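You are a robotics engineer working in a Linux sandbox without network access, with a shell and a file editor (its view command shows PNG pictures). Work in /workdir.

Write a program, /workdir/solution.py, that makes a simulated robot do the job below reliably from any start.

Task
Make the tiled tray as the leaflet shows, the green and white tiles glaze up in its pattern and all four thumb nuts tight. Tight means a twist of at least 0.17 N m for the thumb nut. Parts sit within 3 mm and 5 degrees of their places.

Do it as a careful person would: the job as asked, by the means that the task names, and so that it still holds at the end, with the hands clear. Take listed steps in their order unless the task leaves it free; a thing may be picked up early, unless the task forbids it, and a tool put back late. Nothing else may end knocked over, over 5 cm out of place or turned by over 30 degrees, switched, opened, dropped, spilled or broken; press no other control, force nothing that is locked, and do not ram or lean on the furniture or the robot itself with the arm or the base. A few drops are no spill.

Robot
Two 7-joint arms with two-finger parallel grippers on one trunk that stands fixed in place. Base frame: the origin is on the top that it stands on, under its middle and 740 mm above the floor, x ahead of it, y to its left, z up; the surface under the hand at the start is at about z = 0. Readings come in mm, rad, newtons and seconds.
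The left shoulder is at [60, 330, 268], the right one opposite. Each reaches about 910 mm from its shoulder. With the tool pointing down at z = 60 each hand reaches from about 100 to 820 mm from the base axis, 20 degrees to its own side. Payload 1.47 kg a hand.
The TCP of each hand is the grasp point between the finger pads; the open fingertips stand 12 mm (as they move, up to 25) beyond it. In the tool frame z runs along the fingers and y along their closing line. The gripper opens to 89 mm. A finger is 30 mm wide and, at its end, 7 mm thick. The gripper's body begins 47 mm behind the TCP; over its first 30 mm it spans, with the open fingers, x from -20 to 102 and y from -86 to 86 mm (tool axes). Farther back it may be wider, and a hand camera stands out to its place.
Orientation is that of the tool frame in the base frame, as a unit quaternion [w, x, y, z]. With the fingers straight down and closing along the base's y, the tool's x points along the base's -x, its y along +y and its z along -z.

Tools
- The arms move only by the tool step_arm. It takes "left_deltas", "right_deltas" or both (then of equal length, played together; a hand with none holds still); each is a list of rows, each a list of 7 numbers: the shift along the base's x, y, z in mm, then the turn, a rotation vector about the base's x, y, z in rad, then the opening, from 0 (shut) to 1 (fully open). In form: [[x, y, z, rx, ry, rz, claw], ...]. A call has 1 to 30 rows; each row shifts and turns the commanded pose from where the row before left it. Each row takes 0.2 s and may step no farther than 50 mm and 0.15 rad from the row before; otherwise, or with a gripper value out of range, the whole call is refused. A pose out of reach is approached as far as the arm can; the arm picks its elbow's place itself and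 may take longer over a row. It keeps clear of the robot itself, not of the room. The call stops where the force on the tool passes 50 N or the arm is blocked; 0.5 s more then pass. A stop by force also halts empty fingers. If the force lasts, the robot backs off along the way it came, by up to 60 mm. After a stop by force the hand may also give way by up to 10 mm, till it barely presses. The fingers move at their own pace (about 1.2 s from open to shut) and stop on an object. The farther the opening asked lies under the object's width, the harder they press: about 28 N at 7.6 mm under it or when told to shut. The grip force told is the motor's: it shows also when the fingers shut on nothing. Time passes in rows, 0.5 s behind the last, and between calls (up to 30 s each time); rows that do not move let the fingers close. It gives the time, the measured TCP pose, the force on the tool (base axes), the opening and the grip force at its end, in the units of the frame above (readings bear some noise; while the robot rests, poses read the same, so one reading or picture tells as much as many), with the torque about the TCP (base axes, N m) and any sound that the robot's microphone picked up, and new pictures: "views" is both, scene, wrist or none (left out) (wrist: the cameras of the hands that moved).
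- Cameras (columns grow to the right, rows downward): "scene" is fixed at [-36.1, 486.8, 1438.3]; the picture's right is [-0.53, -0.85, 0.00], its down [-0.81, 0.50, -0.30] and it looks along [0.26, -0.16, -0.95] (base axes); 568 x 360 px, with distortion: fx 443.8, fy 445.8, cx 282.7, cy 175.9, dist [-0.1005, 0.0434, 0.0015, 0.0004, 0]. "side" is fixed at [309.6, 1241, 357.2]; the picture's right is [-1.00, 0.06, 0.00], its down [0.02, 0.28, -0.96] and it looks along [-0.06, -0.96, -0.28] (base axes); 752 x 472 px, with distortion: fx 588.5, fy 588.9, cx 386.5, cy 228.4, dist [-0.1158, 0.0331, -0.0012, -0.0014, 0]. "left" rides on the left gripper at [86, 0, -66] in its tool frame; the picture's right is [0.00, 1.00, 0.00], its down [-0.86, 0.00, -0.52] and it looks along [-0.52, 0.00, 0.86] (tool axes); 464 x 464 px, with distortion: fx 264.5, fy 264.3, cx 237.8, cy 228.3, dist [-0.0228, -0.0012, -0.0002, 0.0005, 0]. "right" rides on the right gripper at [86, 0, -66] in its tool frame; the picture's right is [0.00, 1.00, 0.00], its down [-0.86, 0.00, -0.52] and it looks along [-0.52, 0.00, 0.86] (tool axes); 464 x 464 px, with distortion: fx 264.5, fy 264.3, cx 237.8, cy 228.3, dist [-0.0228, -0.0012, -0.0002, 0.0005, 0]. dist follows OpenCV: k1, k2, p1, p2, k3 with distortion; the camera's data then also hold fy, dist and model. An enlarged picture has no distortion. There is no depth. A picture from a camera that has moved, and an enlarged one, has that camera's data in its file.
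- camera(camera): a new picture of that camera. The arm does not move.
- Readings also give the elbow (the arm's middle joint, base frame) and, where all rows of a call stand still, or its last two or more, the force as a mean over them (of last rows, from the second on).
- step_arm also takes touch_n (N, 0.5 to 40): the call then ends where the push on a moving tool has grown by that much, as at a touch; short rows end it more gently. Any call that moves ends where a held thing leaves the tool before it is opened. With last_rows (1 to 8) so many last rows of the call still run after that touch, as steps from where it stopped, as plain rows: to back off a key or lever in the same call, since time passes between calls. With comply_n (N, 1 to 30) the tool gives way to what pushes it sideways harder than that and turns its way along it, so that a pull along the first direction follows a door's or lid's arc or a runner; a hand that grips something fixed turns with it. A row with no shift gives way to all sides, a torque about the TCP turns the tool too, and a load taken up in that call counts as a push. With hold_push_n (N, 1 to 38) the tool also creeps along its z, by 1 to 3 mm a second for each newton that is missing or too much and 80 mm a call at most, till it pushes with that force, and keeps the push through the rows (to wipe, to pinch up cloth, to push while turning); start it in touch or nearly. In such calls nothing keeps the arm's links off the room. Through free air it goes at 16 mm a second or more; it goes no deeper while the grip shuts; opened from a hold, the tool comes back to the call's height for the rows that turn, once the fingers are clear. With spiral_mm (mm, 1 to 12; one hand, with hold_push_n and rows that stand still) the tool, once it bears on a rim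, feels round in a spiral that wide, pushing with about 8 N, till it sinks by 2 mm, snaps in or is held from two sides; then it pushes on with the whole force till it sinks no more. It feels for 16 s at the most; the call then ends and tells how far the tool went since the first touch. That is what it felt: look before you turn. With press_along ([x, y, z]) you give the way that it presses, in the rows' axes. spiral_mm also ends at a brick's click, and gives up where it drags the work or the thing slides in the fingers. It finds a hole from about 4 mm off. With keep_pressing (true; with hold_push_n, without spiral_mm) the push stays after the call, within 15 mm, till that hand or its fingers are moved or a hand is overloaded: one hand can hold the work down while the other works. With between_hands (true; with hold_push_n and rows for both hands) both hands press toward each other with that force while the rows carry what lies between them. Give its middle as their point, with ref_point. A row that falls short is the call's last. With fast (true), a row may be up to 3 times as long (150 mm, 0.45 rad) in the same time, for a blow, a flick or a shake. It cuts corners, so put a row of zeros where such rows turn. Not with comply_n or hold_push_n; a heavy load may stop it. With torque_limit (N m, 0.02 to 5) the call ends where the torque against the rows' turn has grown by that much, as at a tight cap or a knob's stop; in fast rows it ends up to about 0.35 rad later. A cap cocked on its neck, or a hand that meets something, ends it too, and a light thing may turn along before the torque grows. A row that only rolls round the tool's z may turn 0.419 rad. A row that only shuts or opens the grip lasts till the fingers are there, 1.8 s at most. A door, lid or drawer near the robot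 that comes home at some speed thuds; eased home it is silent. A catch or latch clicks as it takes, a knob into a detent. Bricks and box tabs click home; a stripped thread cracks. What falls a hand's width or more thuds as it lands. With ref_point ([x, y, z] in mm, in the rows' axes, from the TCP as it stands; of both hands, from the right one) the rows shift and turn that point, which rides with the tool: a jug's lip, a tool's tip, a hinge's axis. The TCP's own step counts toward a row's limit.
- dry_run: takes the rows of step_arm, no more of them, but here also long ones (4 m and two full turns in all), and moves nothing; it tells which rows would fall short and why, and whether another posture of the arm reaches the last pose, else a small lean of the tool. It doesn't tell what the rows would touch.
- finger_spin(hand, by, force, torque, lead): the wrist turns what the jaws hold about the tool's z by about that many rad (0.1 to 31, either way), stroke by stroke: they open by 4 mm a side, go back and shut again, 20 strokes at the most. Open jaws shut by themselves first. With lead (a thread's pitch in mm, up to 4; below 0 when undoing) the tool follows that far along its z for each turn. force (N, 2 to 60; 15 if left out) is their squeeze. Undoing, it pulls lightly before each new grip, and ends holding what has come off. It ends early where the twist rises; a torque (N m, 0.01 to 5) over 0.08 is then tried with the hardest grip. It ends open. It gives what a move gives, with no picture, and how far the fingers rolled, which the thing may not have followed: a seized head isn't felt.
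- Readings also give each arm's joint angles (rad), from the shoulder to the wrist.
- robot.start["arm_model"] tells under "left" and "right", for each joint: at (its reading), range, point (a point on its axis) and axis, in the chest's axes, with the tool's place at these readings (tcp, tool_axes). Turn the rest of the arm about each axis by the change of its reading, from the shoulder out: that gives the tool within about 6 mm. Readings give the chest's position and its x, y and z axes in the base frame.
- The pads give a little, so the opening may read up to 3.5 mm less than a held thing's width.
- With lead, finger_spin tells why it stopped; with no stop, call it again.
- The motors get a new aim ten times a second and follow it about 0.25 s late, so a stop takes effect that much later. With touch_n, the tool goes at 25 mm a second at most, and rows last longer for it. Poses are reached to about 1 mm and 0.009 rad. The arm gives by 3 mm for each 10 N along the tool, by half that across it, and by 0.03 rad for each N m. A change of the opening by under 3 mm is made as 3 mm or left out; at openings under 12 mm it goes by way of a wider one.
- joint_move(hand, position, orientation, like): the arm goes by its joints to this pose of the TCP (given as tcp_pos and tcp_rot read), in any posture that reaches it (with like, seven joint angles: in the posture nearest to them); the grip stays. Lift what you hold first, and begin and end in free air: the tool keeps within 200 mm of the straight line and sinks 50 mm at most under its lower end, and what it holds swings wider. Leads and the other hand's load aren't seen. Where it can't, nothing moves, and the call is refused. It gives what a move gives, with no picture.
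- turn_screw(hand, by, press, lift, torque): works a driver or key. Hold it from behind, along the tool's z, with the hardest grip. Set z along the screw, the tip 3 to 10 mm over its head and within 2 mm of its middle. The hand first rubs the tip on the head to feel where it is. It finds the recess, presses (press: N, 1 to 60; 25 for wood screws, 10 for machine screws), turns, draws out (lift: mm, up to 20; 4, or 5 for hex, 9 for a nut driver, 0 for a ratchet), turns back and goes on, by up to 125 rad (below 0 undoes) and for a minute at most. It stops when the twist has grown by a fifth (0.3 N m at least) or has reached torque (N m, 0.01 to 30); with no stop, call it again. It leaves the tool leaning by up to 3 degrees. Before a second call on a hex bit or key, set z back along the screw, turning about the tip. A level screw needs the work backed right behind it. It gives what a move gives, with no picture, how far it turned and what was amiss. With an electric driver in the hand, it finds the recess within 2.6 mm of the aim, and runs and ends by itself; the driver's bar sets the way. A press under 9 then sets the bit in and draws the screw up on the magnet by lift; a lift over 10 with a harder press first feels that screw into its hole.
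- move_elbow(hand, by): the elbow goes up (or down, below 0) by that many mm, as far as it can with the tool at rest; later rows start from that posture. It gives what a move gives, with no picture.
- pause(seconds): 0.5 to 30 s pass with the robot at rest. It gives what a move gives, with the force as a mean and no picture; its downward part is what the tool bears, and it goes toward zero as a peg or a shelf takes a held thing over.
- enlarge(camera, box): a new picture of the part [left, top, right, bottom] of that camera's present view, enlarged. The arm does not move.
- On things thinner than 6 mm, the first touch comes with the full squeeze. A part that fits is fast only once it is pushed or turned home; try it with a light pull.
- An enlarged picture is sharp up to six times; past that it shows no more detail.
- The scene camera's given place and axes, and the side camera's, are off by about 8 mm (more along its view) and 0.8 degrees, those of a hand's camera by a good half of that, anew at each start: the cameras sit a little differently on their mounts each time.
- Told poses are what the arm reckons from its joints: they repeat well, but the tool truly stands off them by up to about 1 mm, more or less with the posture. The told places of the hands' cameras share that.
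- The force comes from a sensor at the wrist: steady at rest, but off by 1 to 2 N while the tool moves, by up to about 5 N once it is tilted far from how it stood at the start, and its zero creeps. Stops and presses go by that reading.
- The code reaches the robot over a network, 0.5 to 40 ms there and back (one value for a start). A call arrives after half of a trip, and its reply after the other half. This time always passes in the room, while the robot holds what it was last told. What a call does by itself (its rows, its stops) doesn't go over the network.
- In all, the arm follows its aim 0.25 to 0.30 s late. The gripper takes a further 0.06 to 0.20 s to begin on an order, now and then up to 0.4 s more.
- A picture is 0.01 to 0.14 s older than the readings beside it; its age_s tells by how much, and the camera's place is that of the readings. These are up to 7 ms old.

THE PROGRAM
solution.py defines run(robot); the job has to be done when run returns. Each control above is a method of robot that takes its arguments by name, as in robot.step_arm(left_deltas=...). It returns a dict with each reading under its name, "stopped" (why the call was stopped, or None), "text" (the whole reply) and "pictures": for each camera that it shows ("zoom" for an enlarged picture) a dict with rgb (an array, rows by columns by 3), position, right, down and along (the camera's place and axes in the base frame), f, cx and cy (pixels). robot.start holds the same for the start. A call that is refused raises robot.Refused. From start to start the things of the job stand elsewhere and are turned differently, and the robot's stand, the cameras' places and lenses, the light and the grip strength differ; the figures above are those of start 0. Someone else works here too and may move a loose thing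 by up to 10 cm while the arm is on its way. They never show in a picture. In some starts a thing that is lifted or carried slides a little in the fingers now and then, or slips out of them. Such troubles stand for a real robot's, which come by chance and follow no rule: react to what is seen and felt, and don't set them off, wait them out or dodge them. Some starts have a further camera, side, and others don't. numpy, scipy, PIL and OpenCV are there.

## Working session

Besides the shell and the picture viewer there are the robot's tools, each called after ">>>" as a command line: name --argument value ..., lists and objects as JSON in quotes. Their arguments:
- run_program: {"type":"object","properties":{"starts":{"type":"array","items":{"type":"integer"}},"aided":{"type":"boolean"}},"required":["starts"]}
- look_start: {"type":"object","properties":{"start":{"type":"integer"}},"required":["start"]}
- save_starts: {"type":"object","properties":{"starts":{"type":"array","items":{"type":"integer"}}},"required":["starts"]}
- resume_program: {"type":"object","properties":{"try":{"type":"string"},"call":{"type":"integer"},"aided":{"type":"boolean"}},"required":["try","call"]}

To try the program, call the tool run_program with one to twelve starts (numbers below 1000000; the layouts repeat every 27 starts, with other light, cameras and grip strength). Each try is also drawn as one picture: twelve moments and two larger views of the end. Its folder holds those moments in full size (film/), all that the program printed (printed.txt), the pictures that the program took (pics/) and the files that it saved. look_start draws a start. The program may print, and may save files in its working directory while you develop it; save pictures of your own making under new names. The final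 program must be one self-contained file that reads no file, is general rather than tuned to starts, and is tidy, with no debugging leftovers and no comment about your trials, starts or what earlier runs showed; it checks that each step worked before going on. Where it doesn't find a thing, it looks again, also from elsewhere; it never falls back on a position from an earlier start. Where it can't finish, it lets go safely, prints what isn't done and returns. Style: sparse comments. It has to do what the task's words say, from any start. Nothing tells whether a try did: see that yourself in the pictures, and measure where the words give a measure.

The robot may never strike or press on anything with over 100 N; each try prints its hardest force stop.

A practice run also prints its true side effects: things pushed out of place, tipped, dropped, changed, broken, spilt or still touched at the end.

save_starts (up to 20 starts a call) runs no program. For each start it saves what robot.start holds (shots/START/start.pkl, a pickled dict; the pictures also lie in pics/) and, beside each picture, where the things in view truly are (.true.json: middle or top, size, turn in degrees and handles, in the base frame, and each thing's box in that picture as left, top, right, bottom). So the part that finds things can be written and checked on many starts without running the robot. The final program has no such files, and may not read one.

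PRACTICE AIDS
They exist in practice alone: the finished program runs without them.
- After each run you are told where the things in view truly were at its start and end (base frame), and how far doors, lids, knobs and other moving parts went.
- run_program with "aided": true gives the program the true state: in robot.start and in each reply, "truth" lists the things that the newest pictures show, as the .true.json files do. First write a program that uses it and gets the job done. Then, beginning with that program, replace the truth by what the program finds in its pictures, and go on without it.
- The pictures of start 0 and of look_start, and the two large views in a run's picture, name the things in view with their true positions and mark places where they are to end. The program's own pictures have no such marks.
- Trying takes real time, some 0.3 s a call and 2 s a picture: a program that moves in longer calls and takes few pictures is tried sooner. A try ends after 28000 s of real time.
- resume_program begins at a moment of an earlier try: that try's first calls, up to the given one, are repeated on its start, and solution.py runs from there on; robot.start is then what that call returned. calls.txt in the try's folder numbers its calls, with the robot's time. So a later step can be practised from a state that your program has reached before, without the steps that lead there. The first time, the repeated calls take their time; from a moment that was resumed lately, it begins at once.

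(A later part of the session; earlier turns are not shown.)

>>> run_program --starts '[216,218,219,220,221,223,225,226,229,232,234,239]' --aided false

```text
start 216: the program ran to its end; ended at 1625 s after 719 calls; force stops 0; side effects: none; picture: runs/042_start216/film.png
truly, at the start (base frame, mm): tray board middle [320.0, 306.0, 19.0], turned -99.0 degrees; long rail middle [243.0, -48.0, 10.0], turned -89.0 degrees; short rail middle [409.0, 14.0, 10.0], turned -67.0 degrees; long rail middle [286.0, -6.0, 10.0], turned -89.0 degrees; short rail middle [627.0, -28.0, 10.0], turned 96.0 degrees; white tile middle [412.0, 584.0, 17.0], turned -6.0 degrees; white tile middle [274.0, 664.0, 17.0], turned -32.0 degrees; green tile middle [188.0, 525.0, 17.0], turned -32.0 degrees; green tile middle [231.0, 594.0, 17.0], turned -32.0 degrees; green tile middle [404.0, 502.0, 17.0], turned -6.0 degrees; green tile middle [420.0, 665.0, 17.0], turned -6.0 degrees; thumb nut middle [113.0, 64.0, 8.0], turned 66.0 degrees; thumb nut middle [109.0, -14.0, 8.0], turned 20.0 degrees; thumb nut middle [480.0, 332.0, 8.0], turned 32.0 degrees; thumb nut middle [484.0, 264.0, 8.0], turned 22.0 degrees; tile rest middle [231.0, 594.0, 6.0], turned -122.0 degrees
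truly, at the end (base frame, mm): tray board middle [351.0, 276.0, 19.0], turned -99.0 degrees; long rail middle [437.0, 261.0, 20.0], turned 81.0 degrees; short rail middle [369.0, 386.0, 20.0], turned -9.0 degrees; long rail middle [266.0, 290.0, 20.0], turned -99.0 degrees; short rail middle [334.0, 166.0, 20.0], turned 171.0 degrees; white tile middle [373.0, 246.0, 15.0], turned -9.0 degrees; white tile middle [331.0, 304.0, 15.0], turned 171.0 degrees; green tile middle [339.0, 355.0, 15.0], turned -8.0 degrees; green tile middle [365.0, 195.0, 15.0], turned -10.0 degrees; green tile middle [294.0, 233.0, 15.0], turned 81.0 degrees; green tile middle [411.0, 318.0, 15.0], turned -100.0 degrees; thumb nut middle [249.0, 180.0, 38.0], turned 99.0 degrees; thumb nut middle [454.0, 371.0, 38.0], turned 97.0 degrees; thumb nut middle [418.0, 152.0, 38.0], turned 46.0 degrees; thumb nut middle [285.0, 399.0, 38.0], turned -47.0 degrees; leaflet middle [677.0, 339.0, 133.0], turned -92.0 degrees

start 218: the program ran to its end; ended at 1605 s after 704 calls; force stops 0; side effects: none; picture: runs/042_start218/film.png
truly, at the start (base frame, mm): tray board middle [334.0, 306.0, 19.0], turned -139.0 degrees; long rail middle [246.0, -1.0, 10.0], turned -72.0 degrees; short rail middle [338.0, -6.0, 10.0], turned -89.0 degrees; long rail middle [71.0, 136.0, 10.0], turned -91.0 degrees; short rail middle [392.0, 9.0, 10.0], turned -91.0 degrees; white tile middle [408.0, 599.0, 17.0], turned 9.0 degrees; white tile middle [162.0, 682.0, 17.0], turned 37.0 degrees; green tile middle [260.0, 551.0, 17.0], turned 37.0 degrees; green tile middle [211.0, 616.0, 17.0], turned 37.0 degrees; green tile middle [421.0, 518.0, 17.0], turned 9.0 degrees;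 green tile middle [395.0, 680.0, 17.0], turned 9.0 degrees; thumb nut middle [417.0, -118.0, 8.0], turned 60.0 degrees; thumb nut middle [486.0, 83.0, 8.0], turned 53.0 degrees; thumb nut middle [531.0, 103.0, 8.0], turned 113.0 degrees; thumb nut middle [627.0, 81.0, 8.0], turned -94.0 degrees; leaflet middle [645.0, 364.0, 133.0], turned -91.0 degrees
truly, at the end (base frame, mm): tray board middle [279.0, 92.0, 19.0], turned -139.0 degrees; long rail middle [222.0, 157.0, 20.0], turned 41.0 degrees; short rail middle [195.0, 19.0, 20.0], turned -49.0 degrees; long rail middle [335.0, 26.0, 20.0], turned 41.0 degrees; short rail middle [363.0, 165.0, 20.0], turned -49.0 degrees; white tile middle [283.0, 128.0, 15.0], turned -50.0 degrees; white tile middle [276.0, 56.0, 15.0], turned -50.0 degrees; green tile middle [320.0, 161.0, 15.0], turned 130.0 degrees; green tile middle [350.0, 86.0, 15.0], turned 41.0 degrees; green tile middle [238.0, 22.0, 15.0], turned -50.0 degrees; green tile middle [207.0, 97.0, 15.0], turned 41.0 degrees; thumb nut middle [251.0, -45.0, 38.0], turned -135.0 degrees; thumb nut middle [307.0, 230.0, 38.0], turned 172.0 degrees; thumb nut middle [139.0, 85.0, 38.0], turned -120.0 degrees; thumb nut middle [419.0, 99.0, 38.0], turned -57.0 degrees

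start 219: the program ran to its end; ended at 1504 s after 696 calls; force stops 0; side effects: none; picture: runs/042_start219/film.png
truly, at the start (base frame, mm): tray board middle [363.0, 329.0, 19.0], turned -174.0 degrees; long rail middle [89.0, 123.0, 10.0], turned -84.0 degrees; short rail middle [197.0, 67.0, 10.0], turned -94.0 degrees; long rail middle [249.0, 12.0, 10.0], turned -95.0 degrees; short rail middle [356.0, 78.0, 10.0], turned -87.0 degrees; white tile middle [456.0, 616.0, 17.0], turned 5.0 degrees; white tile middle [161.0, 586.0, 17.0], turned -13.0 degrees; green tile middle [124.0, 426.0, 17.0], turned -13.0 degrees; green tile middle [142.0, 506.0, 17.0], turned -13.0 degrees; green tile middle [463.0, 534.0, 17.0], turned 5.0 degrees; green tile middle [448.0, 697.0, 17.0], turned 5.0 degrees; thumb nut middle [147.0, 234.0, 8.0], turned 89.0 degrees; thumb nut middle [424.0, 139.0, 8.0], turned 166.0 degrees; thumb nut middle [557.0, -44.0, 8.0], turned 38.0 degrees; thumb nut middle [448.0, 6.0, 8.0], turned -76.0 degrees; tile rest middle [456.0, 616.0, 6.0], turned -85.0 degrees
truly, at the end (base frame, mm): tray board middle [370.0, 331.0, 19.0], turned 98.0 degrees; long rail middle [456.0, 342.0, 20.0], turned -82.0 degrees; short rail middle [355.0, 442.0, 20.0], turned 7.0 degrees; long rail middle [285.0, 319.0, 20.0], turned -82.0 degrees; short rail middle [386.0, 221.0, 20.0], turned 8.0 degrees; white tile middle [341.0, 353.0, 15.0], turned -172.0 degrees; white tile middle [398.0, 310.0, 15.0], turned 8.0 degrees; green tile middle [407.0, 258.0, 15.0], turned 8.0 degrees; green tile middle [334.0, 402.0, 15.0], turned 8.0 degrees; green tile middle [412.0, 389.0, 15.0], turned -82.0 degrees; green tile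 middle [326.0, 273.0, 15.0], turned -82.0 degrees; thumb nut middle [440.0, 453.0, 38.0], turned -106.0 degrees; thumb nut middle [270.0, 430.0, 38.0], turned -55.0 degrees; thumb nut middle [300.0, 210.0, 38.0], turned 154.0 degrees; thumb nut middle [470.0, 233.0, 38.0], turned 13.0 degrees; leaflet middle [623.0, 277.0, 133.0], turned -91.0 degrees

start 220: the program ran to its end; ended at 1429 s after 650 calls; force stops 0; side effects: none; picture: runs/042_start220/film.png
truly, at the start (base frame, mm): tray board middle [285.0, 187.0, 19.0], turned -76.0 degrees; long rail middle [241.0, -120.0, 10.0], turned -92.0 degrees; short rail middle [325.0, -96.0, 10.0], turned -89.0 degrees; long rail middle [287.0, -100.0, 10.0], turned -90.0 degrees; short rail middle [386.0, -123.0, 10.0], turned -87.0 degrees; white tile middle [424.0, 508.0, 17.0], turned 11.0 degrees; white tile middle [256.0, 583.0, 17.0], turned 8.0 degrees; green tile middle [279.0, 421.0, 17.0], turned 8.0 degrees; green tile middle [268.0, 502.0, 17.0], turned 8.0 degrees; green tile middle [439.0, 427.0, 17.0], turned 11.0 degrees; green tile middle [408.0, 588.0, 17.0], turned 11.0 degrees; thumb nut middle [169.0, -30.0, 8.0], turned -165.0 degrees; thumb nut middle [460.0, -166.0, 8.0], turned -15.0 degrees; thumb nut middle [530.0, -71.0, 8.0], turned -8.0 degrees; thumb nut middle [478.0, 48.0, 8.0], turned -54.0 degrees; tile rest middle [268.0, 502.0, 6.0], turned -82.0 degrees
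truly, at the end (base frame, mm): tray board middle [374.0, 190.0, 19.0], turned -76.0 degrees; long rail middle [290.0, 170.0, 20.0], turned -76.0 degrees; short rail middle [401.0, 83.0, 20.0], turned -166.0 degrees; long rail middle [458.0, 212.0, 20.0], turned -76.0 degrees; short rail middle [347.0, 299.0, 20.0], turned 14.0 degrees; white tile middle [344.0, 210.0, 15.0], turned 14.0 degrees; white tile middle [405.0, 172.0, 15.0], turned 14.0 degrees; green tile middle [419.0, 123.0, 15.0], turned 14.0 degrees; green tile middle [337.0, 128.0, 15.0], turned -76.0 degrees; green tile middle [411.0, 253.0, 15.0], turned -76.0 degrees; green tile middle [331.0, 258.0, 15.0], turned -166.0 degrees; thumb nut middle [431.0, 319.0, 38.0], turned -68.0 degrees; thumb nut middle [317.0, 62.0, 38.0], turned 76.0 degrees; thumb nut middle [264.0, 278.0, 38.0], turned 100.0 degrees; thumb nut middle [484.0, 103.0, 38.0], turned -60.0 degrees; leaflet middle [643.0, 236.0, 133.0], turned -86.0 degrees

start 221: the program ran to its end; ended at 1846 s after 839 calls; force stops 0; side effects: none; picture: runs/042_start221/film.png
truly, at the start (base frame, mm): tray board middle [253.0, 343.0, 19.0], turned 10.0 degrees; long rail middle [85.0, 187.0, 10.0], turned -178.0 degrees; short rail middle [192.0, -101.0, 10.0], turned 78.0 degrees; long rail middle [437.0, -157.0, 10.0], turned -100.0 degrees; short rail middle [99.0, 39.0, 10.0], turned 93.0 degrees; white tile middle [339.0, 619.0, 17.0], turned -12.0 degrees; white tile middle [33.0, 666.0, 17.0], turned 27.0 degrees; green tile middle [108.0, 520.0, 17.0], turned 27.0 degrees; green tile middle [70.0, 593.0, 17.0], turned 27.0 degrees; green tile middle [321.0, 539.0, 17.0], turned -12.0 degrees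; green tile middle [356.0, 699.0, 17.0], turned -12.0 degrees; thumb nut middle [396.0, 121.0, 8.0], turned 111.0 degrees; thumb nut middle [364.0, -122.0, 8.0], turned 116.0 degrees; thumb nut middle [221.0, 121.0, 8.0], turned -148.0 degrees; thumb nut middle [282.0, 41.0, 8.0], turned -162.0 degrees; leaflet middle [563.0, 243.0, 133.0], turned -88.0 degrees
truly, at the end (base frame, mm): tray board middle [289.0, 194.0, 19.0], turned 55.0 degrees; long rail middle [218.0, 244.0, 20.0], turned -125.0 degrees; short rail middle [353.0, 285.0, 20.0], turned 145.0 degrees; long rail middle [360.0, 144.0, 20.0], turned -125.0 degrees; short rail middle [225.0, 103.0, 20.0], turned 145.0 degrees; white tile middle [296.0, 158.0, 15.0], turned -35.0 degrees; white tile middle [283.0, 229.0, 15.0], turned 145.0 degrees; green tile middle [313.0, 271.0, 15.0], turned -35.0 degrees; green tile middle [267.0, 116.0, 15.0], turned -35.0 degrees; green tile middle [217.0, 182.0, 15.0], turned 55.0 degrees; green tile middle [361.0, 206.0, 15.0], turned -125.0 degrees; thumb nut middle [155.0, 152.0, 38.0], turned 55.0 degrees; thumb nut middle [423.0, 236.0, 38.0], turned -85.0 degrees; thumb nut middle [282.0, 334.0, 38.0], turned -82.0 degrees; thumb nut middle [296.0, 54.0, 38.0], turned -67.0 degrees; leaflet middle [563.0, 243.0, 133.0], turned -88.0 degrees

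start 223: the program ran to its end; ended at 1557 s after 684 calls; force stops 0; side effects: none; picture: runs/042_start223/film.png
truly, at the start (base frame, mm): tray board middle [314.0, 264.0, 19.0], turned -180.0 degrees; long rail middle [233.0, -62.0, 10.0], turned -86.0 degrees; short rail middle [367.0, -251.0, 10.0], turned 97.0 degrees; long rail middle [444.0, 56.0, 10.0], turned -4.0 degrees; short rail middle [532.0, -97.0, 10.0], turned -1.0 degrees; white tile middle [449.0, 517.0, 17.0], turned -9.0 degrees; white tile middle [253.0, 594.0, 17.0], turned -14.0 degrees; green tile middle [214.0, 435.0, 17.0], turned -14.0 degrees; green tile middle [233.0, 514.0, 17.0], turned -14.0 degrees; green tile middle [436.0, 436.0, 17.0], turned -9.0 degrees; green tile middle [463.0, 598.0, 17.0], turned -9.0 degrees; thumb nut middle [467.0, -15.0, 8.0], turned 9.0 degrees; thumb nut middle [116.0, 2.0, 8.0], turned 102.0 degrees; thumb nut middle [221.0, 134.0, 8.0], turned 127.0 degrees; thumb nut middle [316.0, 109.0, 8.0], turned 70.0 degrees; leaflet middle [681.0, 164.0, 133.0], turned -91.0 degrees
truly, at the end (base frame, mm): tray board middle [252.0, 59.0, 19.0], turned -158.0 degrees; long rail middle [284.0, -22.0, 20.0], turned -158.0 degrees; short rail middle [356.0, 101.0, 20.0], turned 112.0 degrees; long rail middle [219.0, 139.0, 20.0], turned -158.0 degrees; short rail middle [149.0, 16.0, 20.0], turned 112.0 degrees; white tile middle [266.0, 92.0, 15.0], turned -68.0 degrees; white tile middle [238.0, 26.0, 15.0], turned -68.0 degrees; green tile middle [314.0, 111.0, 15.0], turned -68.0 degrees; green tile middle [191.0, 5.0, 15.0], turned -68.0 degrees; green tile middle [187.0, 87.0, 15.0], turned 22.0 degrees; green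 tile middle [319.0, 30.0, 15.0], turned -158.0 degrees; thumb nut middle [387.0, 21.0, 38.0], turned 64.0 degrees; thumb nut middle [117.0, 97.0, 38.0], turned 152.0 degrees; thumb nut middle [182.0, -63.0, 38.0], turned 160.0 degrees; thumb nut middle [323.0, 180.0, 38.0], turned 72.0 degrees; leaflet middle [681.0, 164.0, 133.0], turned -91.0 degrees

start 225: the program ran to its end; ended at 1545 s after 694 calls; force stops 0; side effects: none; picture: runs/042_start225/film.png
truly, at the start (base frame, mm): tray board middle [458.0, -159.0, 19.0], turned -1.0 degrees; long rail middle [743.0, -115.0, 10.0], turned -1.0 degrees; short rail middle [684.0, -244.0, 10.0], turned -146.0 degrees; long rail middle [778.0, -55.0, 10.0], turned 169.0 degrees; short rail middle [845.0, 33.0, 10.0], turned -172.0 degrees; white tile middle [284.0, 61.0, 17.0], turned 112.0 degrees; white tile middle [54.0, -153.0, 17.0], turned 108.0 degrees; green tile middle [210.0, -103.0, 17.0], turned 108.0 degrees; green tile middle [132.0, -128.0, 17.0], turned 108.0 degrees; green tile middle [360.0, 92.0, 17.0], turned 112.0 degrees; green tile middle [208.0, 29.0, 17.0], turned 112.0 degrees; thumb nut middle [582.0, 5.0, 8.0], turned 33.0 degrees; thumb nut middle [478.0, 29.0, 8.0], turned -30.0 degrees; thumb nut middle [822.0, 186.0, 8.0], turned -11.0 degrees; thumb nut middle [746.0, 158.0, 8.0], turned 131.0 degrees; leaflet middle [421.0, 314.0, 133.0], turned -12.0 degrees
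truly, at the end (base frame, mm): tray board middle [458.0, -159.0, 19.0], turned -1.0 degrees; long rail middle [460.0, -73.0, 20.0], turned 178.0 degrees; short rail middle [347.0, -156.0, 20.0], turned -91.0 degrees; long rail middle [456.0, -246.0, 20.0], turned 179.0 degrees; short rail middle [570.0, -162.0, 20.0], turned -91.0 degrees; white tile middle [484.0, -134.0, 15.0], turned -91.0 degrees; white tile middle [432.0, -185.0, 15.0], turned -92.0 degrees; green tile middle [407.0, -107.0, 15.0], turned 179.0 degrees; green tile middle [381.0, -184.0, 15.0], turned 89.0 degrees; green tile middle [536.0, -135.0, 15.0], turned 88.0 degrees; green tile middle [509.0, -211.0, 15.0], turned -1.0 degrees; thumb nut middle [345.0, -242.0, 38.0], turned 51.0 degrees; thumb nut middle [571.0, -75.0, 38.0], turned -58.0 degrees; thumb nut middle [567.0, -247.0, 38.0], turned -39.0 degrees; thumb nut middle [349.0, -70.0, 38.0], turned -151.0 degrees; leaflet middle [421.0, 314.0, 133.0], turned -12.0 degrees

start 226: the program ran to its end; ended at 1790 s after 795 calls; force stops 0; side effects: none; picture: runs/042_start226/film.png
truly, at the start (base frame, mm): tray board middle [275.0, 250.0, 19.0], turned -90.0 degrees; long rail middle [197.0, -60.0, 10.0], turned -89.0 degrees; short rail middle [449.0, -66.0, 10.0], turned 116.0 degrees; long rail middle [277.0, -100.0, 10.0], turned -97.0 degrees; short rail middle [78.0, 20.0, 10.0], turned 95.0 degrees; white tile middle [376.0, 537.0, 17.0], turned 21.0 degrees; white tile middle [166.0, 602.0, 17.0], turned -13.0 degrees; green tile middle [130.0, 442.0, 17.0], turned -13.0 degrees; green tile middle [148.0, 522.0, 17.0], turned -13.0 degrees; green tile middle [406.0, 461.0, 17.0],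 turned 21.0 degrees; green tile middle [346.0, 613.0, 17.0], turned 21.0 degrees; thumb nut middle [123.0, 257.0, 8.0], turned 96.0 degrees; thumb nut middle [412.0, 217.0, 8.0], turned -8.0 degrees; thumb nut middle [427.0, 147.0, 8.0], turned -9.0 degrees; thumb nut middle [372.0, 88.0, 8.0], turned -84.0 degrees; tile rest middle [376.0, 537.0, 6.0], turned -69.0 degrees
truly, at the end (base frame, mm): tray board middle [308.0, 160.0, 19.0], turned -113.0 degrees; long rail middle [229.0, 194.0, 20.0], turned -114.0 degrees; short rail middle [353.0, 262.0, 20.0], turned 157.0 degrees; long rail middle [387.0, 125.0, 20.0], turned -113.0 degrees; short rail middle [264.0, 58.0, 20.0], turned 156.0 degrees; white tile middle [321.0, 127.0, 15.0], turned -24.0 degrees; white tile middle [294.0, 194.0, 15.0], turned 157.0 degrees; green tile middle [316.0, 240.0, 15.0], turned -23.0 degrees; green tile middle [302.0, 78.0, 15.0], turned -24.0 degrees; green tile middle [375.0, 187.0, 15.0], turned -113.0 degrees; green tile middle [241.0, 133.0, 15.0], turned -114.0 degrees; thumb nut middle [185.0, 92.0, 38.0], turned 165.0 degrees; thumb nut middle [343.0, 24.0, 38.0], turned 44.0 degrees; thumb nut middle [431.0, 228.0, 38.0], turned -43.0 degrees; thumb nut middle [273.0, 295.0, 38.0], turned -79.0 degrees; leaflet middle [581.0, 332.0, 133.0], turned -88.0 degrees

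start 229: the program ran to its end; ended at 1504 s after 635 calls; force stops 0; side effects: none; picture: runs/042_start229/film.png
truly, at the start (base frame, mm): tray board middle [357.0, -133.0, 19.0], turned 104.0 degrees; long rail middle [199.0, -352.0, 10.0], turned 88.0 degrees; short rail middle [514.0, -534.0, 10.0], turned 90.0 degrees; long rail middle [241.0, -453.0, 10.0], turned -91.0 degrees; short rail middle [391.0, -637.0, 10.0], turned 55.0 degrees; white tile middle [428.0, 162.0, 17.0], turned 2.0 degrees; white tile middle [229.0, 247.0, 17.0], turned 4.0 degrees; green tile middle [240.0, 83.0, 17.0], turned 4.0 degrees; green tile middle [235.0, 165.0, 17.0], turned 4.0 degrees; green tile middle [431.0, 80.0, 17.0], turned 2.0 degrees; green tile middle [425.0, 244.0, 17.0], turned 2.0 degrees; thumb nut middle [519.0, -157.0, 8.0], turned -63.0 degrees; thumb nut middle [511.0, -234.0, 8.0], turned 109.0 degrees; thumb nut middle [152.0, -337.0, 8.0], turned 116.0 degrees; thumb nut middle [423.0, -345.0, 8.0], turned -17.0 degrees; leaflet middle [668.0, -146.0, 133.0], turned -88.0 degrees
truly, at the end (base frame, mm): tray board middle [331.0, -103.0, 19.0], turned 83.0 degrees; long rail middle [417.0, -115.0, 20.0], turned -97.0 degrees; short rail middle [345.0, 7.0, 20.0], turned -8.0 degrees; long rail middle [245.0, -93.0, 20.0], turned 83.0 degrees; short rail middle [317.0, -214.0, 20.0], turned -7.0 degrees; white tile middle [309.0, -76.0, 15.0], turned -7.0 degrees; white tile middle [353.0, -131.0, 15.0], turned -7.0 degrees; green tile middle [388.0, -59.0, 15.0], turned 83.0 degrees; green tile middle [314.0, -25.0, 15.0], turned -6.0 degrees; green tile middle [274.0, -148.0, 15.0], turned 83.0 degrees;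 green tile middle [348.0, -183.0, 15.0], turned -7.0 degrees; thumb nut middle [259.0, 18.0, 38.0], turned 55.0 degrees; thumb nut middle [430.0, -4.0, 38.0], turned 152.0 degrees; thumb nut middle [231.0, -203.0, 38.0], turned -104.0 degrees; thumb nut middle [402.0, -224.0, 38.0], turned -121.0 degrees; leaflet middle [668.0, -146.0, 133.0], turned -88.0 degrees

start 232: the program ran to its end; ended at 1655 s after 750 calls; force stops 0; side effects: none; picture: runs/042_start232/film.png
truly, at the start (base frame, mm): tray board middle [226.0, 143.0, 19.0], turned 176.0 degrees; long rail middle [75.0, -145.0, 10.0], turned 40.0 degrees; short rail middle [556.0, -267.0, 10.0], turned -58.0 degrees; long rail middle [263.0, -218.0, 10.0], turned -86.0 degrees; short rail middle [393.0, -231.0, 10.0], turned -93.0 degrees; white tile middle [478.0, 342.0, 17.0], turned 1.0 degrees; white tile middle [284.0, 513.0, 17.0], turned -22.0 degrees; green tile middle [222.0, 361.0, 17.0], turned -22.0 degrees; green tile middle [253.0, 437.0, 17.0], turned -22.0 degrees; green tile middle [480.0, 260.0, 17.0], turned 1.0 degrees; green tile middle [476.0, 424.0, 17.0], turned 1.0 degrees; thumb nut middle [141.0, 1.0, 8.0], turned 21.0 degrees; thumb nut middle [344.0, -204.0, 8.0], turned 76.0 degrees; thumb nut middle [320.0, -66.0, 8.0], turned -163.0 degrees; thumb nut middle [371.0, 4.0, 8.0], turned 146.0 degrees; tile rest middle [478.0, 342.0, 6.0], turned -89.0 degrees
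truly, at the end (base frame, mm): tray board middle [317.0, 112.0, 19.0], turned -161.0 degrees; long rail middle [288.0, 194.0, 20.0], turned 19.0 degrees; short rail middle [212.0, 74.0, 20.0], turned -70.0 degrees; long rail middle [346.0, 30.0, 20.0], turned -161.0 degrees; short rail middle [422.0, 150.0, 20.0], turned -71.0 degrees; white tile middle [302.0, 79.0, 15.0], turned 110.0 degrees; white tile middle [333.0, 143.0, 15.0], turned 110.0 degrees; green tile middle [381.0, 161.0, 15.0], turned -70.0 degrees; green tile middle [253.0, 62.0, 15.0], turned -71.0 degrees; green tile middle [251.0, 143.0, 15.0], turned 20.0 degrees; green tile middle [382.0, 80.0, 15.0], turned 19.0 degrees; thumb nut middle [241.0, -6.0, 38.0], turned -1.0 degrees; thumb nut middle [184.0, 156.0, 38.0], turned -97.0 degrees; thumb nut middle [393.0, 230.0, 38.0], turned -76.0 degrees; thumb nut middle [450.0, 67.0, 38.0], turned 175.0 degrees; tile rest middle [478.0, 342.0, 6.0], turned -89.0 degrees

start 234: the program ran to its end; ended at 1554 s after 699 calls; force stops 0; side effects: none; picture: runs/042_start234/film.png
truly, at the start (base frame, mm): tray board middle [261.0, 202.0, 19.0], turned 92.0 degrees; long rail middle [239.0, -103.0, 10.0], turned -96.0 degrees; short rail middle [503.0, -222.0, 10.0], turned -60.0 degrees; long rail middle [316.0, -139.0, 10.0], turned -96.0 degrees; short rail middle [448.0, 162.0, 10.0], turned 86.0 degrees; white tile middle [381.0, 480.0, 17.0], turned -7.0 degrees; white tile middle [250.0, 551.0, 17.0], turned -12.0 degrees; green tile middle [216.0, 391.0, 17.0], turned -12.0 degrees; green tile middle [233.0, 471.0, 17.0], turned -12.0 degrees; green tile middle [371.0, 399.0, 17.0], turned -7.0 degrees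; green tile middle [391.0, 562.0, 17.0], turned -7.0 degrees; thumb nut middle [370.0, -34.0, 8.0], turned -4.0 degrees; thumb nut middle [504.0, 122.0, 8.0], turned -13.0 degrees; thumb nut middle [136.0, -157.0, 8.0], turned 111.0 degrees; thumb nut middle [396.0, -89.0, 8.0], turned 178.0 degrees; tile rest middle [381.0, 480.0, 6.0], turned -97.0 degrees
truly, at the end (base frame, mm): tray board middle [323.0, 114.0, 19.0], turned 92.0 degrees; long rail middle [410.0, 116.0, 20.0], turned -88.0 degrees; short rail middle [320.0, 226.0, 20.0], turned -178.0 degrees; long rail middle [237.0, 112.0, 20.0], turned -89.0 degrees; short rail middle [327.0, 2.0, 20.0], turned 2.0 degrees; white tile middle [351.0, 89.0, 15.0], turned 2.0 degrees; white tile middle [298.0, 139.0, 15.0], turned -178.0 degrees; green tile middle [297.0, 190.0, 15.0], turned 2.0 degrees; green tile middle [352.0, 38.0, 15.0], turned 1.0 degrees; green tile middle [275.0, 61.0, 15.0], turned -89.0 degrees; green tile middle [374.0, 167.0, 15.0], turned -89.0 degrees; thumb nut middle [413.0, 5.0, 38.0], turned 45.0 degrees; thumb nut middle [241.0, 0.0, 38.0], turned -18.0 degrees; thumb nut middle [406.0, 227.0, 38.0], turned 130.0 degrees; thumb nut middle [234.0, 222.0, 38.0], turned -87.0 degrees; leaflet middle [658.0, 174.0, 133.0], turned -87.0 degrees

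start 239: the program ran to its end; ended at 1658 s after 705 calls; force stops 0; side effects: none; picture: runs/042_start239/film.png
truly, at the start (base frame, mm): tray board middle [284.0, 308.0, 19.0], turned 158.0 degrees; long rail middle [169.0, 10.0, 10.0], turned 84.0 degrees; short rail middle [351.0, -38.0, 10.0], turned -82.0 degrees; long rail middle [268.0, -36.0, 10.0], turned -84.0 degrees; short rail middle [586.0, -52.0, 10.0], turned 58.0 degrees; white tile middle [449.0, 578.0, 17.0], turned 7.0 degrees; white tile middle [133.0, 660.0, 17.0], turned 36.0 degrees; green tile middle [230.0, 528.0, 17.0], turned 36.0 degrees; green tile middle [182.0, 594.0, 17.0], turned 36.0 degrees; green tile middle [459.0, 497.0, 17.0], turned 7.0 degrees; green tile middle [439.0, 660.0, 17.0], turned 7.0 degrees; thumb nut middle [429.0, -23.0, 8.0], turned -153.0 degrees; thumb nut middle [465.0, -193.0, 8.0], turned -88.0 degrees; thumb nut middle [233.0, 130.0, 8.0], turned -66.0 degrees; thumb nut middle [286.0, 143.0, 8.0], turned 57.0 degrees; tile rest middle [449.0, 578.0, 6.0], turned -83.0 degrees
truly, at the end (base frame, mm): tray board middle [370.0, 191.0, 19.0], turned 135.0 degrees; long rail middle [310.0, 129.0, 20.0], turned -44.0 degrees; short rail middle [449.0, 114.0, 20.0], turned 46.0 degrees; long rail middle [430.0, 253.0, 20.0], turned 136.0 degrees; short rail middle [290.0, 268.0, 20.0], turned -134.0 degrees; white tile middle [406.0, 191.0, 15.0], turned -134.0 degrees; white tile middle [334.0, 192.0, 15.0], turned 45.0 degrees; green tile middle [298.0, 227.0, 15.0], turned 45.0 degrees; green tile middle [371.0, 118.0, 15.0], turned -45.0 degrees; green tile middle [370.0, 263.0, 15.0], turned -44.0 degrees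; green tile middle [442.0, 156.0, 15.0], turned -134.0 degrees; thumb nut middle [509.0, 174.0, 38.0], turned 60.0 degrees; thumb nut middle [351.0, 330.0, 38.0], turned 9.0 degrees; thumb nut middle [230.0, 207.0, 38.0], turned -40.0 degrees; thumb nut middle [389.0, 52.0, 38.0], turned 116.0 degrees; leaflet middle [642.0, 364.0, 133.0], turned -87.0 degrees
```

```bash
cd /workdir; cat > dev/chk.py <<'EOF'
import sys,numpy as np
# line: start: board x y yaw; then kind x y yaw ...
PL={'L':[(0,86,0),(0,-86,0)],'S':[(111,0,90),(-111,0,90)],'W':[(25.5,25.5,90),(-25.5,-25.5,90)],
    'G':[(-51,51,0),(51,-51,0),(76.5,25.5,90),(-76.5,-25.5,90)],'N':[(a*111,b*86,0) for a in(1,-1) for b in (1,-1)]}
for line in sys.stdin:
    if not line.strip(): continue
    name,rest=line.split(':'); it=[s.split() for s in rest.split(';')]
    bx,by,ba=map(float,it[0]); parts=[(p[0],*map(float,p[1:])) for p in it[1:]]
    def rel(p,a):
        z=complex(p[1]-bx,p[2]-by)*np.exp(-1j*np.radians(a)); return z
    a=min(np.arange(ba-.5,ba+.51,.05),key=lambda a:sum(min(abs(rel(p,a)-complex(*q[:2])) for q in PL['N'])**2 for p in parts if p[0]=='N'))
    used=set(); w=[]; 
    for p in parts:
        d,q=min((abs(rel(p,a)-complex(*q[:2])),q) for q in PL[p[0]]); used.add((p[0],q))
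        w.append((d,0 if p[0]=='N' else abs((p[3]-a-q[2]+90)%180-90),p[0]))
    print(name,'places filled',len(used),'worst %.1f mm (%s), %.1f deg'%(max(w)[0],max(w)[2],max(x[1] for x in w)))
EOF
python3 dev/chk.py <<'EOF'
216: 351 276 -99;L 437 261 81;S 369 386 -9;L 266 290 -99;S 334 166 171;W 373 246 -9;W 331 304 171;G 339 355 -8;G 365 195 -10;G 294 233 81;G 411 318 -100;N 249 180;N 454 371;N 418 152;N 285 399
218: 279 92 -139;L 222 157 41;S 195 19 -49;L 335 26 41;S 363 165 -49;W 283 128 -50;W 276 56 -50;G 320 161 130;G 350 86 41;G 238 22 -50;G 207 97 41;N 251 -45;N 307 230;N 139 85;N 419 99
219: 370 331 98;L 456 342 -82;S 355 442 7;L 285 319 -82;S 386 221 8;W 341 353 -172;W 398 310 8;G 407 258 8;G 334 402 8;G 412 389 -82;G 326 273 -82;N 440 453;N 270 430;N 300 210;N 470 233
220: 374 190 -76;L 290 170 -76;S 401 83 -166;L 458 212 -76;S 347 299 14;W 344 210 14;W 405 172 14;G 419 123 14;G 337 128 -76;G 411 253 -76;G 331 258 -166;N 431 319;N 317 62;N 264 278;N 484 103
221: 289 194 55;L 218 244 -125;S 353 285 145;L 360 144 -125;S 225 103 145;W 296 158 -35;W 283 229 145;G 313 271 -35;G 267 116 -35;G 217 182 55;G 361 206 -125;N 155 152;N 423 236;N 282 334;N 296 54
223: 252 59 -158;L 284 -22 -158;S 356 101 112;L 219 139 -158;S 149 16 112;W 266 92 -68;W 238 26 -68;G 314 111 -68;G 191 5 -68;G 187 87 22;G 319 30 -158;N 387 21;N 117 97;N 182 -63;N 323 180
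225: 458 -159 -1;L 460 -73 178;S 347 -156 -91;L 456 -246 179;S 570 -162 -91;W 484 -134 -91;W 432 -185 -92;G 407 -107 179;G 381 -184 89;G 536 -135 88;G 509 -211 -1;N 345 -242;N 571 -75;N 567 -247;N 349 -70
226: 308 160 -113;L 229 194 -114;S 353 262 157;L 387 125 -113;S 264 58 156;W 321 127 -24;W 294 194 157;G 316 240 -23;G 302 78 -24;G 375 187 -113;G 241 133 -114;N 185 92;N 343 24;N 431 228;N 273 295
229: 331 -103 83;L 417 -115 -97;S 345 7 -8;L 245 -93 83;S 317 -214 -7;W 309 -76 -7;W 353 -131 -7;G 388 -59 83;G 314 -25 -6;G 274 -148 83;G 348 -183 -7;N 259 18;N 430 -4;N 231 -203;N 402 -224
232: 317 112 -161;L 288 194 19;S 212 74 -70;L 346 30 -161;S 422 150 -71;W 302 79 110;W 333 143 110;G 381 161 -70;G 253 62 -71;G 251 143 20;G 382 80 19;N 241 -6;N 184 156;N 393 230;N 450 67
234: 323 114 92;L 410 116 -88;S 320 226 -178;L 237 112 -89;S 327 2 2;W 351 89 2;W 298 139 -178;G 297 190 2;G 352 38 1;G 275 61 -89;G 374 167 -89;N 413 5;N 241 0;N 406 227;N 234 222
239: 370 191 135;L 310 129 -44;S 449 114 46;L 430 253 136;S 290 268 -134;W 406 191 -134;W 334 192 45;G 298 227 45;G 371 118 -45;G 370 263 -44;G 442 156 -134;N 509 174;N 351 330;N 230 207;N 389 52
EOF
cat runs/042_start*/printed.txt; head -c 1200 runs/042_start221/calls.txt; ls runs/042_start221
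```

```text
216 places filled 14 worst 1.9 mm (G), 1.4 deg
218 places filled 14 worst 1.3 mm (W), 0.7 deg
219 places filled 14 worst 1.8 mm (G), 0.8 deg
220 places filled 14 worst 2.3 mm (G), 0.2 deg
221 places filled 14 worst 1.3 mm (G), 0.1 deg
223 places filled 14 worst 1.6 mm (G), 0.1 deg
225 places filled 14 worst 1.2 mm (G), 0.7 deg
226 places filled 14 worst 1.9 mm (G), 0.7 deg
229 places filled 14 worst 1.7 mm (G), 1.2 deg
232 places filled 14 worst 1.6 mm (W), 0.6 deg
234 places filled 14 worst 1.9 mm (G), 0.8 deg
239 places filled 14 worst 1.3 mm (W), 0.5 deg
1 0.1 s camera
2 1.0 s step_arm
3 1.3 s camera
4 2.6 s step_arm
5 2.9 s camera
6 7.6 s step_arm
7 7.9 s camera
8 8.2 s camera
9 10.1 s step_arm
10 10.5 s camera
11 12.9 s step_arm
12 13.2 s camera
13 15.8 s step_arm
14 18.2 s step_arm
15 18.5 s camera
16 21.6 s step_arm
17 21.9 s camera
18 24.4 s step_arm
19 24.8 s camera
20 26.6 s camera
21 31.9 s step_arm
22 36.5 s step_arm
23 36.8 s camera
24 37.7 s step_arm
25 38.0 s camera
26 38.9 s step_arm
27 39.2 s camera
28 44.5 s step_arm
29 47.3 s step_arm
30 47.6 s camera
31 49.5 s step_arm
32 50.3 s step_arm
33 51.9 s joint_move
34 55.9 s step_arm
35 56.2 s camera
36 58.2 s camera
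37 64.6 s step_arm
38 67.8 s step_arm
39 68.1 s camera
40 70.7 s step_arm
41 71.0 s camera
42 74.4 s step_arm
43 76.2 s step_arm
44 76.5 s camera
45 83.6 s step_arm
46 85.2 s step_arm
47 87.0 s joint_move
48 89.2 s step_arm
49 89.5 s camera
50 92.3 s step_arm
51 93.1 s step_arm
52 94.7 s joint_move
53 95.0 s camera
54 98.6 s step_arm
55 98.9 s camera
56 103.5 s step_arm
57 104.4 s step_arm
58 105.6 s joint_move
59 106.0 s camera
60 110.3 s step_arm
61 110.7 s camera
62 113.8 s step_arm
63 118.9 s step_arm
64 119.7 s step_arm
65 122.0 s joint_move
66 122.4 s ccalls.txt
film
film.png
pics
printed.txt
solution.py
```

View /workdir/runs/042_start219/film.png

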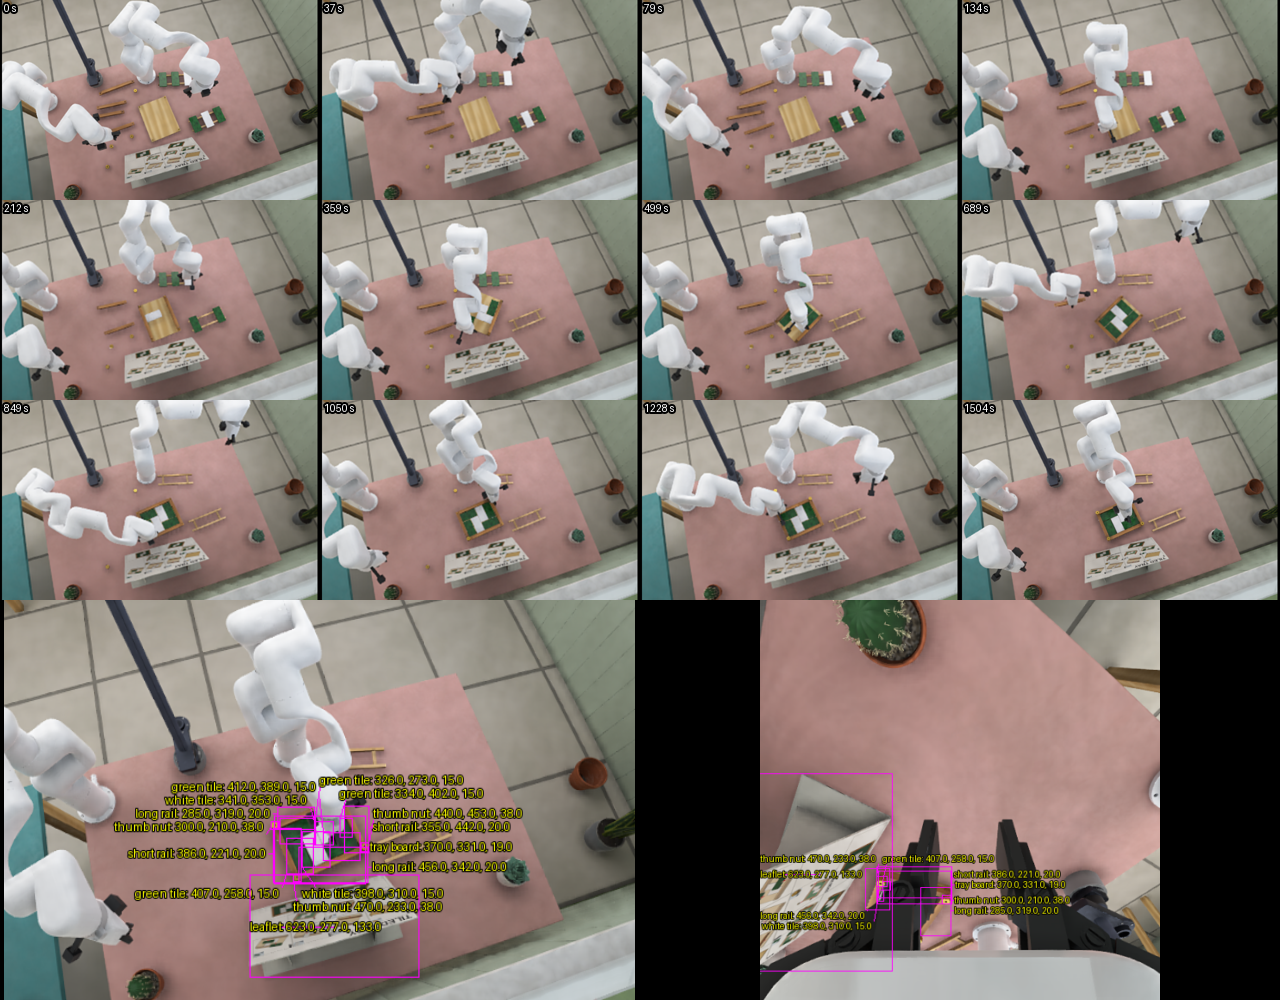

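```bash
cd /workdir; cat > dev/end042.txt <<'EOF'
216: 351 276 -99;L 437 261 81;S 369 386 -9;L 266 290 -99;S 334 166 171;W 373 246 -9;W 331 304 171;G 339 355 -8;G 365 195 -10;G 294 233 81;G 411 318 -100;N 249 180;N 454 371;N 418 152;N 285 399
218: 279 92 -139;L 222 157 41;S 195 19 -49;L 335 26 41;S 363 165 -49;W 283 128 -50;W 276 56 -50;G 320 161 130;G 350 86 41;G 238 22 -50;G 207 97 41;N 251 -45;N 307 230;N 139 85;N 419 99
219: 370 331 98;L 456 342 -82;S 355 442 7;L 285 319 -82;S 386 221 8;W 341 353 -172;W 398 310 8;G 407 258 8;G 334 402 8;G 412 389 -82;G 326 273 -82;N 440 453;N 270 430;N 300 210;N 470 233
220: 374 190 -76;L 290 170 -76;S 401 83 -166;L 458 212 -76;S 347 299 14;W 344 210 14;W 405 172 14;G 419 123 14;G 337 128 -76;G 411 253 -76;G 331 258 -166;N 431 319;N 317 62;N 264 278;N 484 103
221: 289 194 55;L 218 244 -125;S 353 285 145;L 360 144 -125;S 225 103 145;W 296 158 -35;W 283 229 145;G 313 271 -35;G 267 116 -35;G 217 182 55;G 361 206 -125;N 155 152;N 423 236;N 282 334;N 296 54
223: 252 59 -158;L 284 -22 -158;S 356 101 112;L 219 139 -158;S 149 16 112;W 266 92 -68;W 238 26 -68;G 314 111 -68;G 191 5 -68;G 187 87 22;G 319 30 -158;N 387 21;N 117 97;N 182 -63;N 323 180
225: 458 -159 -1;L 460 -73 178;S 347 -156 -91;L 456 -246 179;S 570 -162 -91;W 484 -134 -91;W 432 -185 -92;G 407 -107 179;G 381 -184 89;G 536 -135 88;G 509 -211 -1;N 345 -242;N 571 -75;N 567 -247;N 349 -70
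226: 308 160 -113;L 229 194 -114;S 353 262 157;L 387 125 -113;S 264 58 156;W 321 127 -24;W 294 194 157;G 316 240 -23;G 302 78 -24;G 375 187 -113;G 241 133 -114;N 185 92;N 343 24;N 431 228;N 273 295
229: 331 -103 83;L 417 -115 -97;S 345 7 -8;L 245 -93 83;S 317 -214 -7;W 309 -76 -7;W 353 -131 -7;G 388 -59 83;G 314 -25 -6;G 274 -148 83;G 348 -183 -7;N 259 18;N 430 -4;N 231 -203;N 402 -224
232: 317 112 -161;L 288 194 19;S 212 74 -70;L 346 30 -161;S 422 150 -71;W 302 79 110;W 333 143 110;G 381 161 -70;G 253 62 -71;G 251 143 20;G 382 80 19;N 241 -6;N 184 156;N 393 230;N 450 67
234: 323 114 92;L 410 116 -88;S 320 226 -178;L 237 112 -89;S 327 2 2;W 351 89 2;W 298 139 -178;G 297 190 2;G 352 38 1;G 275 61 -89;G 374 167 -89;N 413 5;N 241 0;N 406 227;N 234 222
239: 370 191 135;L 310 129 -44;S 449 114 46;L 430 253 136;S 290 268 -134;W 406 191 -134;W 334 192 45;G 298 227 45;G 371 118 -45;G 370 263 -44;G 442 156 -134;N 509 174;N 351 330;N 230 207;N 389 52
EOF
cat > dev/chk.py <<'EOF'
import sys,numpy as np,collections
PL={'L':[(0,86,0),(0,-86,0)],'S':[(111,0,90),(-111,0,90)],'W':[(25.5,25.5,90),(-25.5,-25.5,90)],
    'G':[(-51,51,0),(51,-51,0),(76.5,25.5,90),(-76.5,-25.5,90)],'N':[(a*111,b*86,0) for a in(1,-1) for b in (1,-1)]}
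E=collections.defaultdict(list)
for line in sys.stdin:
    if not line.strip(): continue
    name,rest=line.split(':'); it=[s.split() for s in rest.split(';')]
    bx,by,ba=map(float,it[0]); parts=[(p[0],*map(float,p[1:])) for p in it[1:]]
    bx,by=np.mean([(bx,by)]+[p[1:3] for p in parts if p[0]=='N'],0)
    rel=lambda p,a: complex(p[1]-bx,p[2]-by)*np.exp(-1j*np.radians(a))
    a=min(np.arange(ba-.5,ba+.51,.05),key=lambda a:sum(min(abs(rel(p,a)-complex(*q[:2])) for q in PL['N'])**2 for p in parts if p[0]=='N'))
    used=set(); w=[]
    for p in parts:
        d,q=min((abs(rel(p,a)-complex(*q[:2])),q) for q in PL[p[0]]); used.add((p[0],q))
        w.append((d,0 if p[0]=='N' else abs((p[3]-a-q[2]+90)%180-90),p[0]))
        s=np.sign(q[0] or q[1]); E[p[0],s*q[0],s*q[1]].append(s*(rel(p,a)-complex(*q[:2])))
    print(name,'places filled',len(used),'worst %.1f mm (%s), %.1f deg'%(max(w)[0],max(w)[2],max(x[1] for x in w)))
for k,v in E.items():
    v=np.array(v); print(k[0],'%.1f %.1f'%k[1:],'mean %.2f %.2f sd %.2f %.2f max %.1f'%(v.real.mean(),v.imag.mean(),v.real.std(),v.imag.std(),abs(v).max()))
EOF
python3 dev/chk.py < dev/end042.txt; for s in runs/042_start*; do echo $s spins $(grep -c finger_spin $s/calls.txt) pics $(ls $s/pics | wc -l); done
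```

```text
216 places filled 14 worst 1.3 mm (G), 1.4 deg
218 places filled 14 worst 1.3 mm (W), 0.7 deg
219 places filled 14 worst 1.8 mm (G), 0.8 deg
220 places filled 14 worst 2.1 mm (G), 0.2 deg
221 places filled 14 worst 1.3 mm (G), 0.1 deg
223 places filled 14 worst 1.4 mm (G), 0.1 deg
225 places filled 14 worst 1.6 mm (G), 0.7 deg
226 places filled 14 worst 1.7 mm (G), 0.7 deg
229 places filled 14 worst 1.8 mm (G), 1.2 deg
232 places filled 14 worst 1.4 mm (S), 0.6 deg
234 places filled 14 worst 1.6 mm (G), 0.8 deg
239 places filled 14 worst 1.5 mm (W), 0.5 deg
L 0.0 86.0 mean 0.09 0.58 sd 0.64 0.42 max 1.5
S 111.0 0.0 mean 0.44 0.24 sd 0.47 0.59 max 1.5
W 25.5 25.5 mean -0.05 -0.13 sd 0.52 0.78 max 1.5
G 76.5 25.5 mean 0.11 0.39 sd 0.66 0.97 max 2.1
G 51.0 -51.0 mean 0.31 -0.07 sd 0.63 0.75 max 1.7
N 111.0 -86.0 mean -0.04 0.05 sd 0.20 0.22 max 0.6
N 111.0 86.0 mean -0.00 -0.05 sd 0.21 0.26 max 0.8
runs/042_start216 spins 36 pics 244
runs/042_start218 spins 26 pics 216
runs/042_start219 spins 25 pics 208
runs/042_start220 spins 27 pics 218
runs/042_start221 spins 28 pics 258
runs/042_start223 spins 36 pics 202
runs/042_start225 spins 33 pics 208
runs/042_start226 spins 30 pics 268
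runs/042_start229 spins 32 pics 188
runs/042_start232 spins 26 pics 262
runs/042_start234 spins 29 pics 224
runs/042_start239 spins 31 pics 226
```

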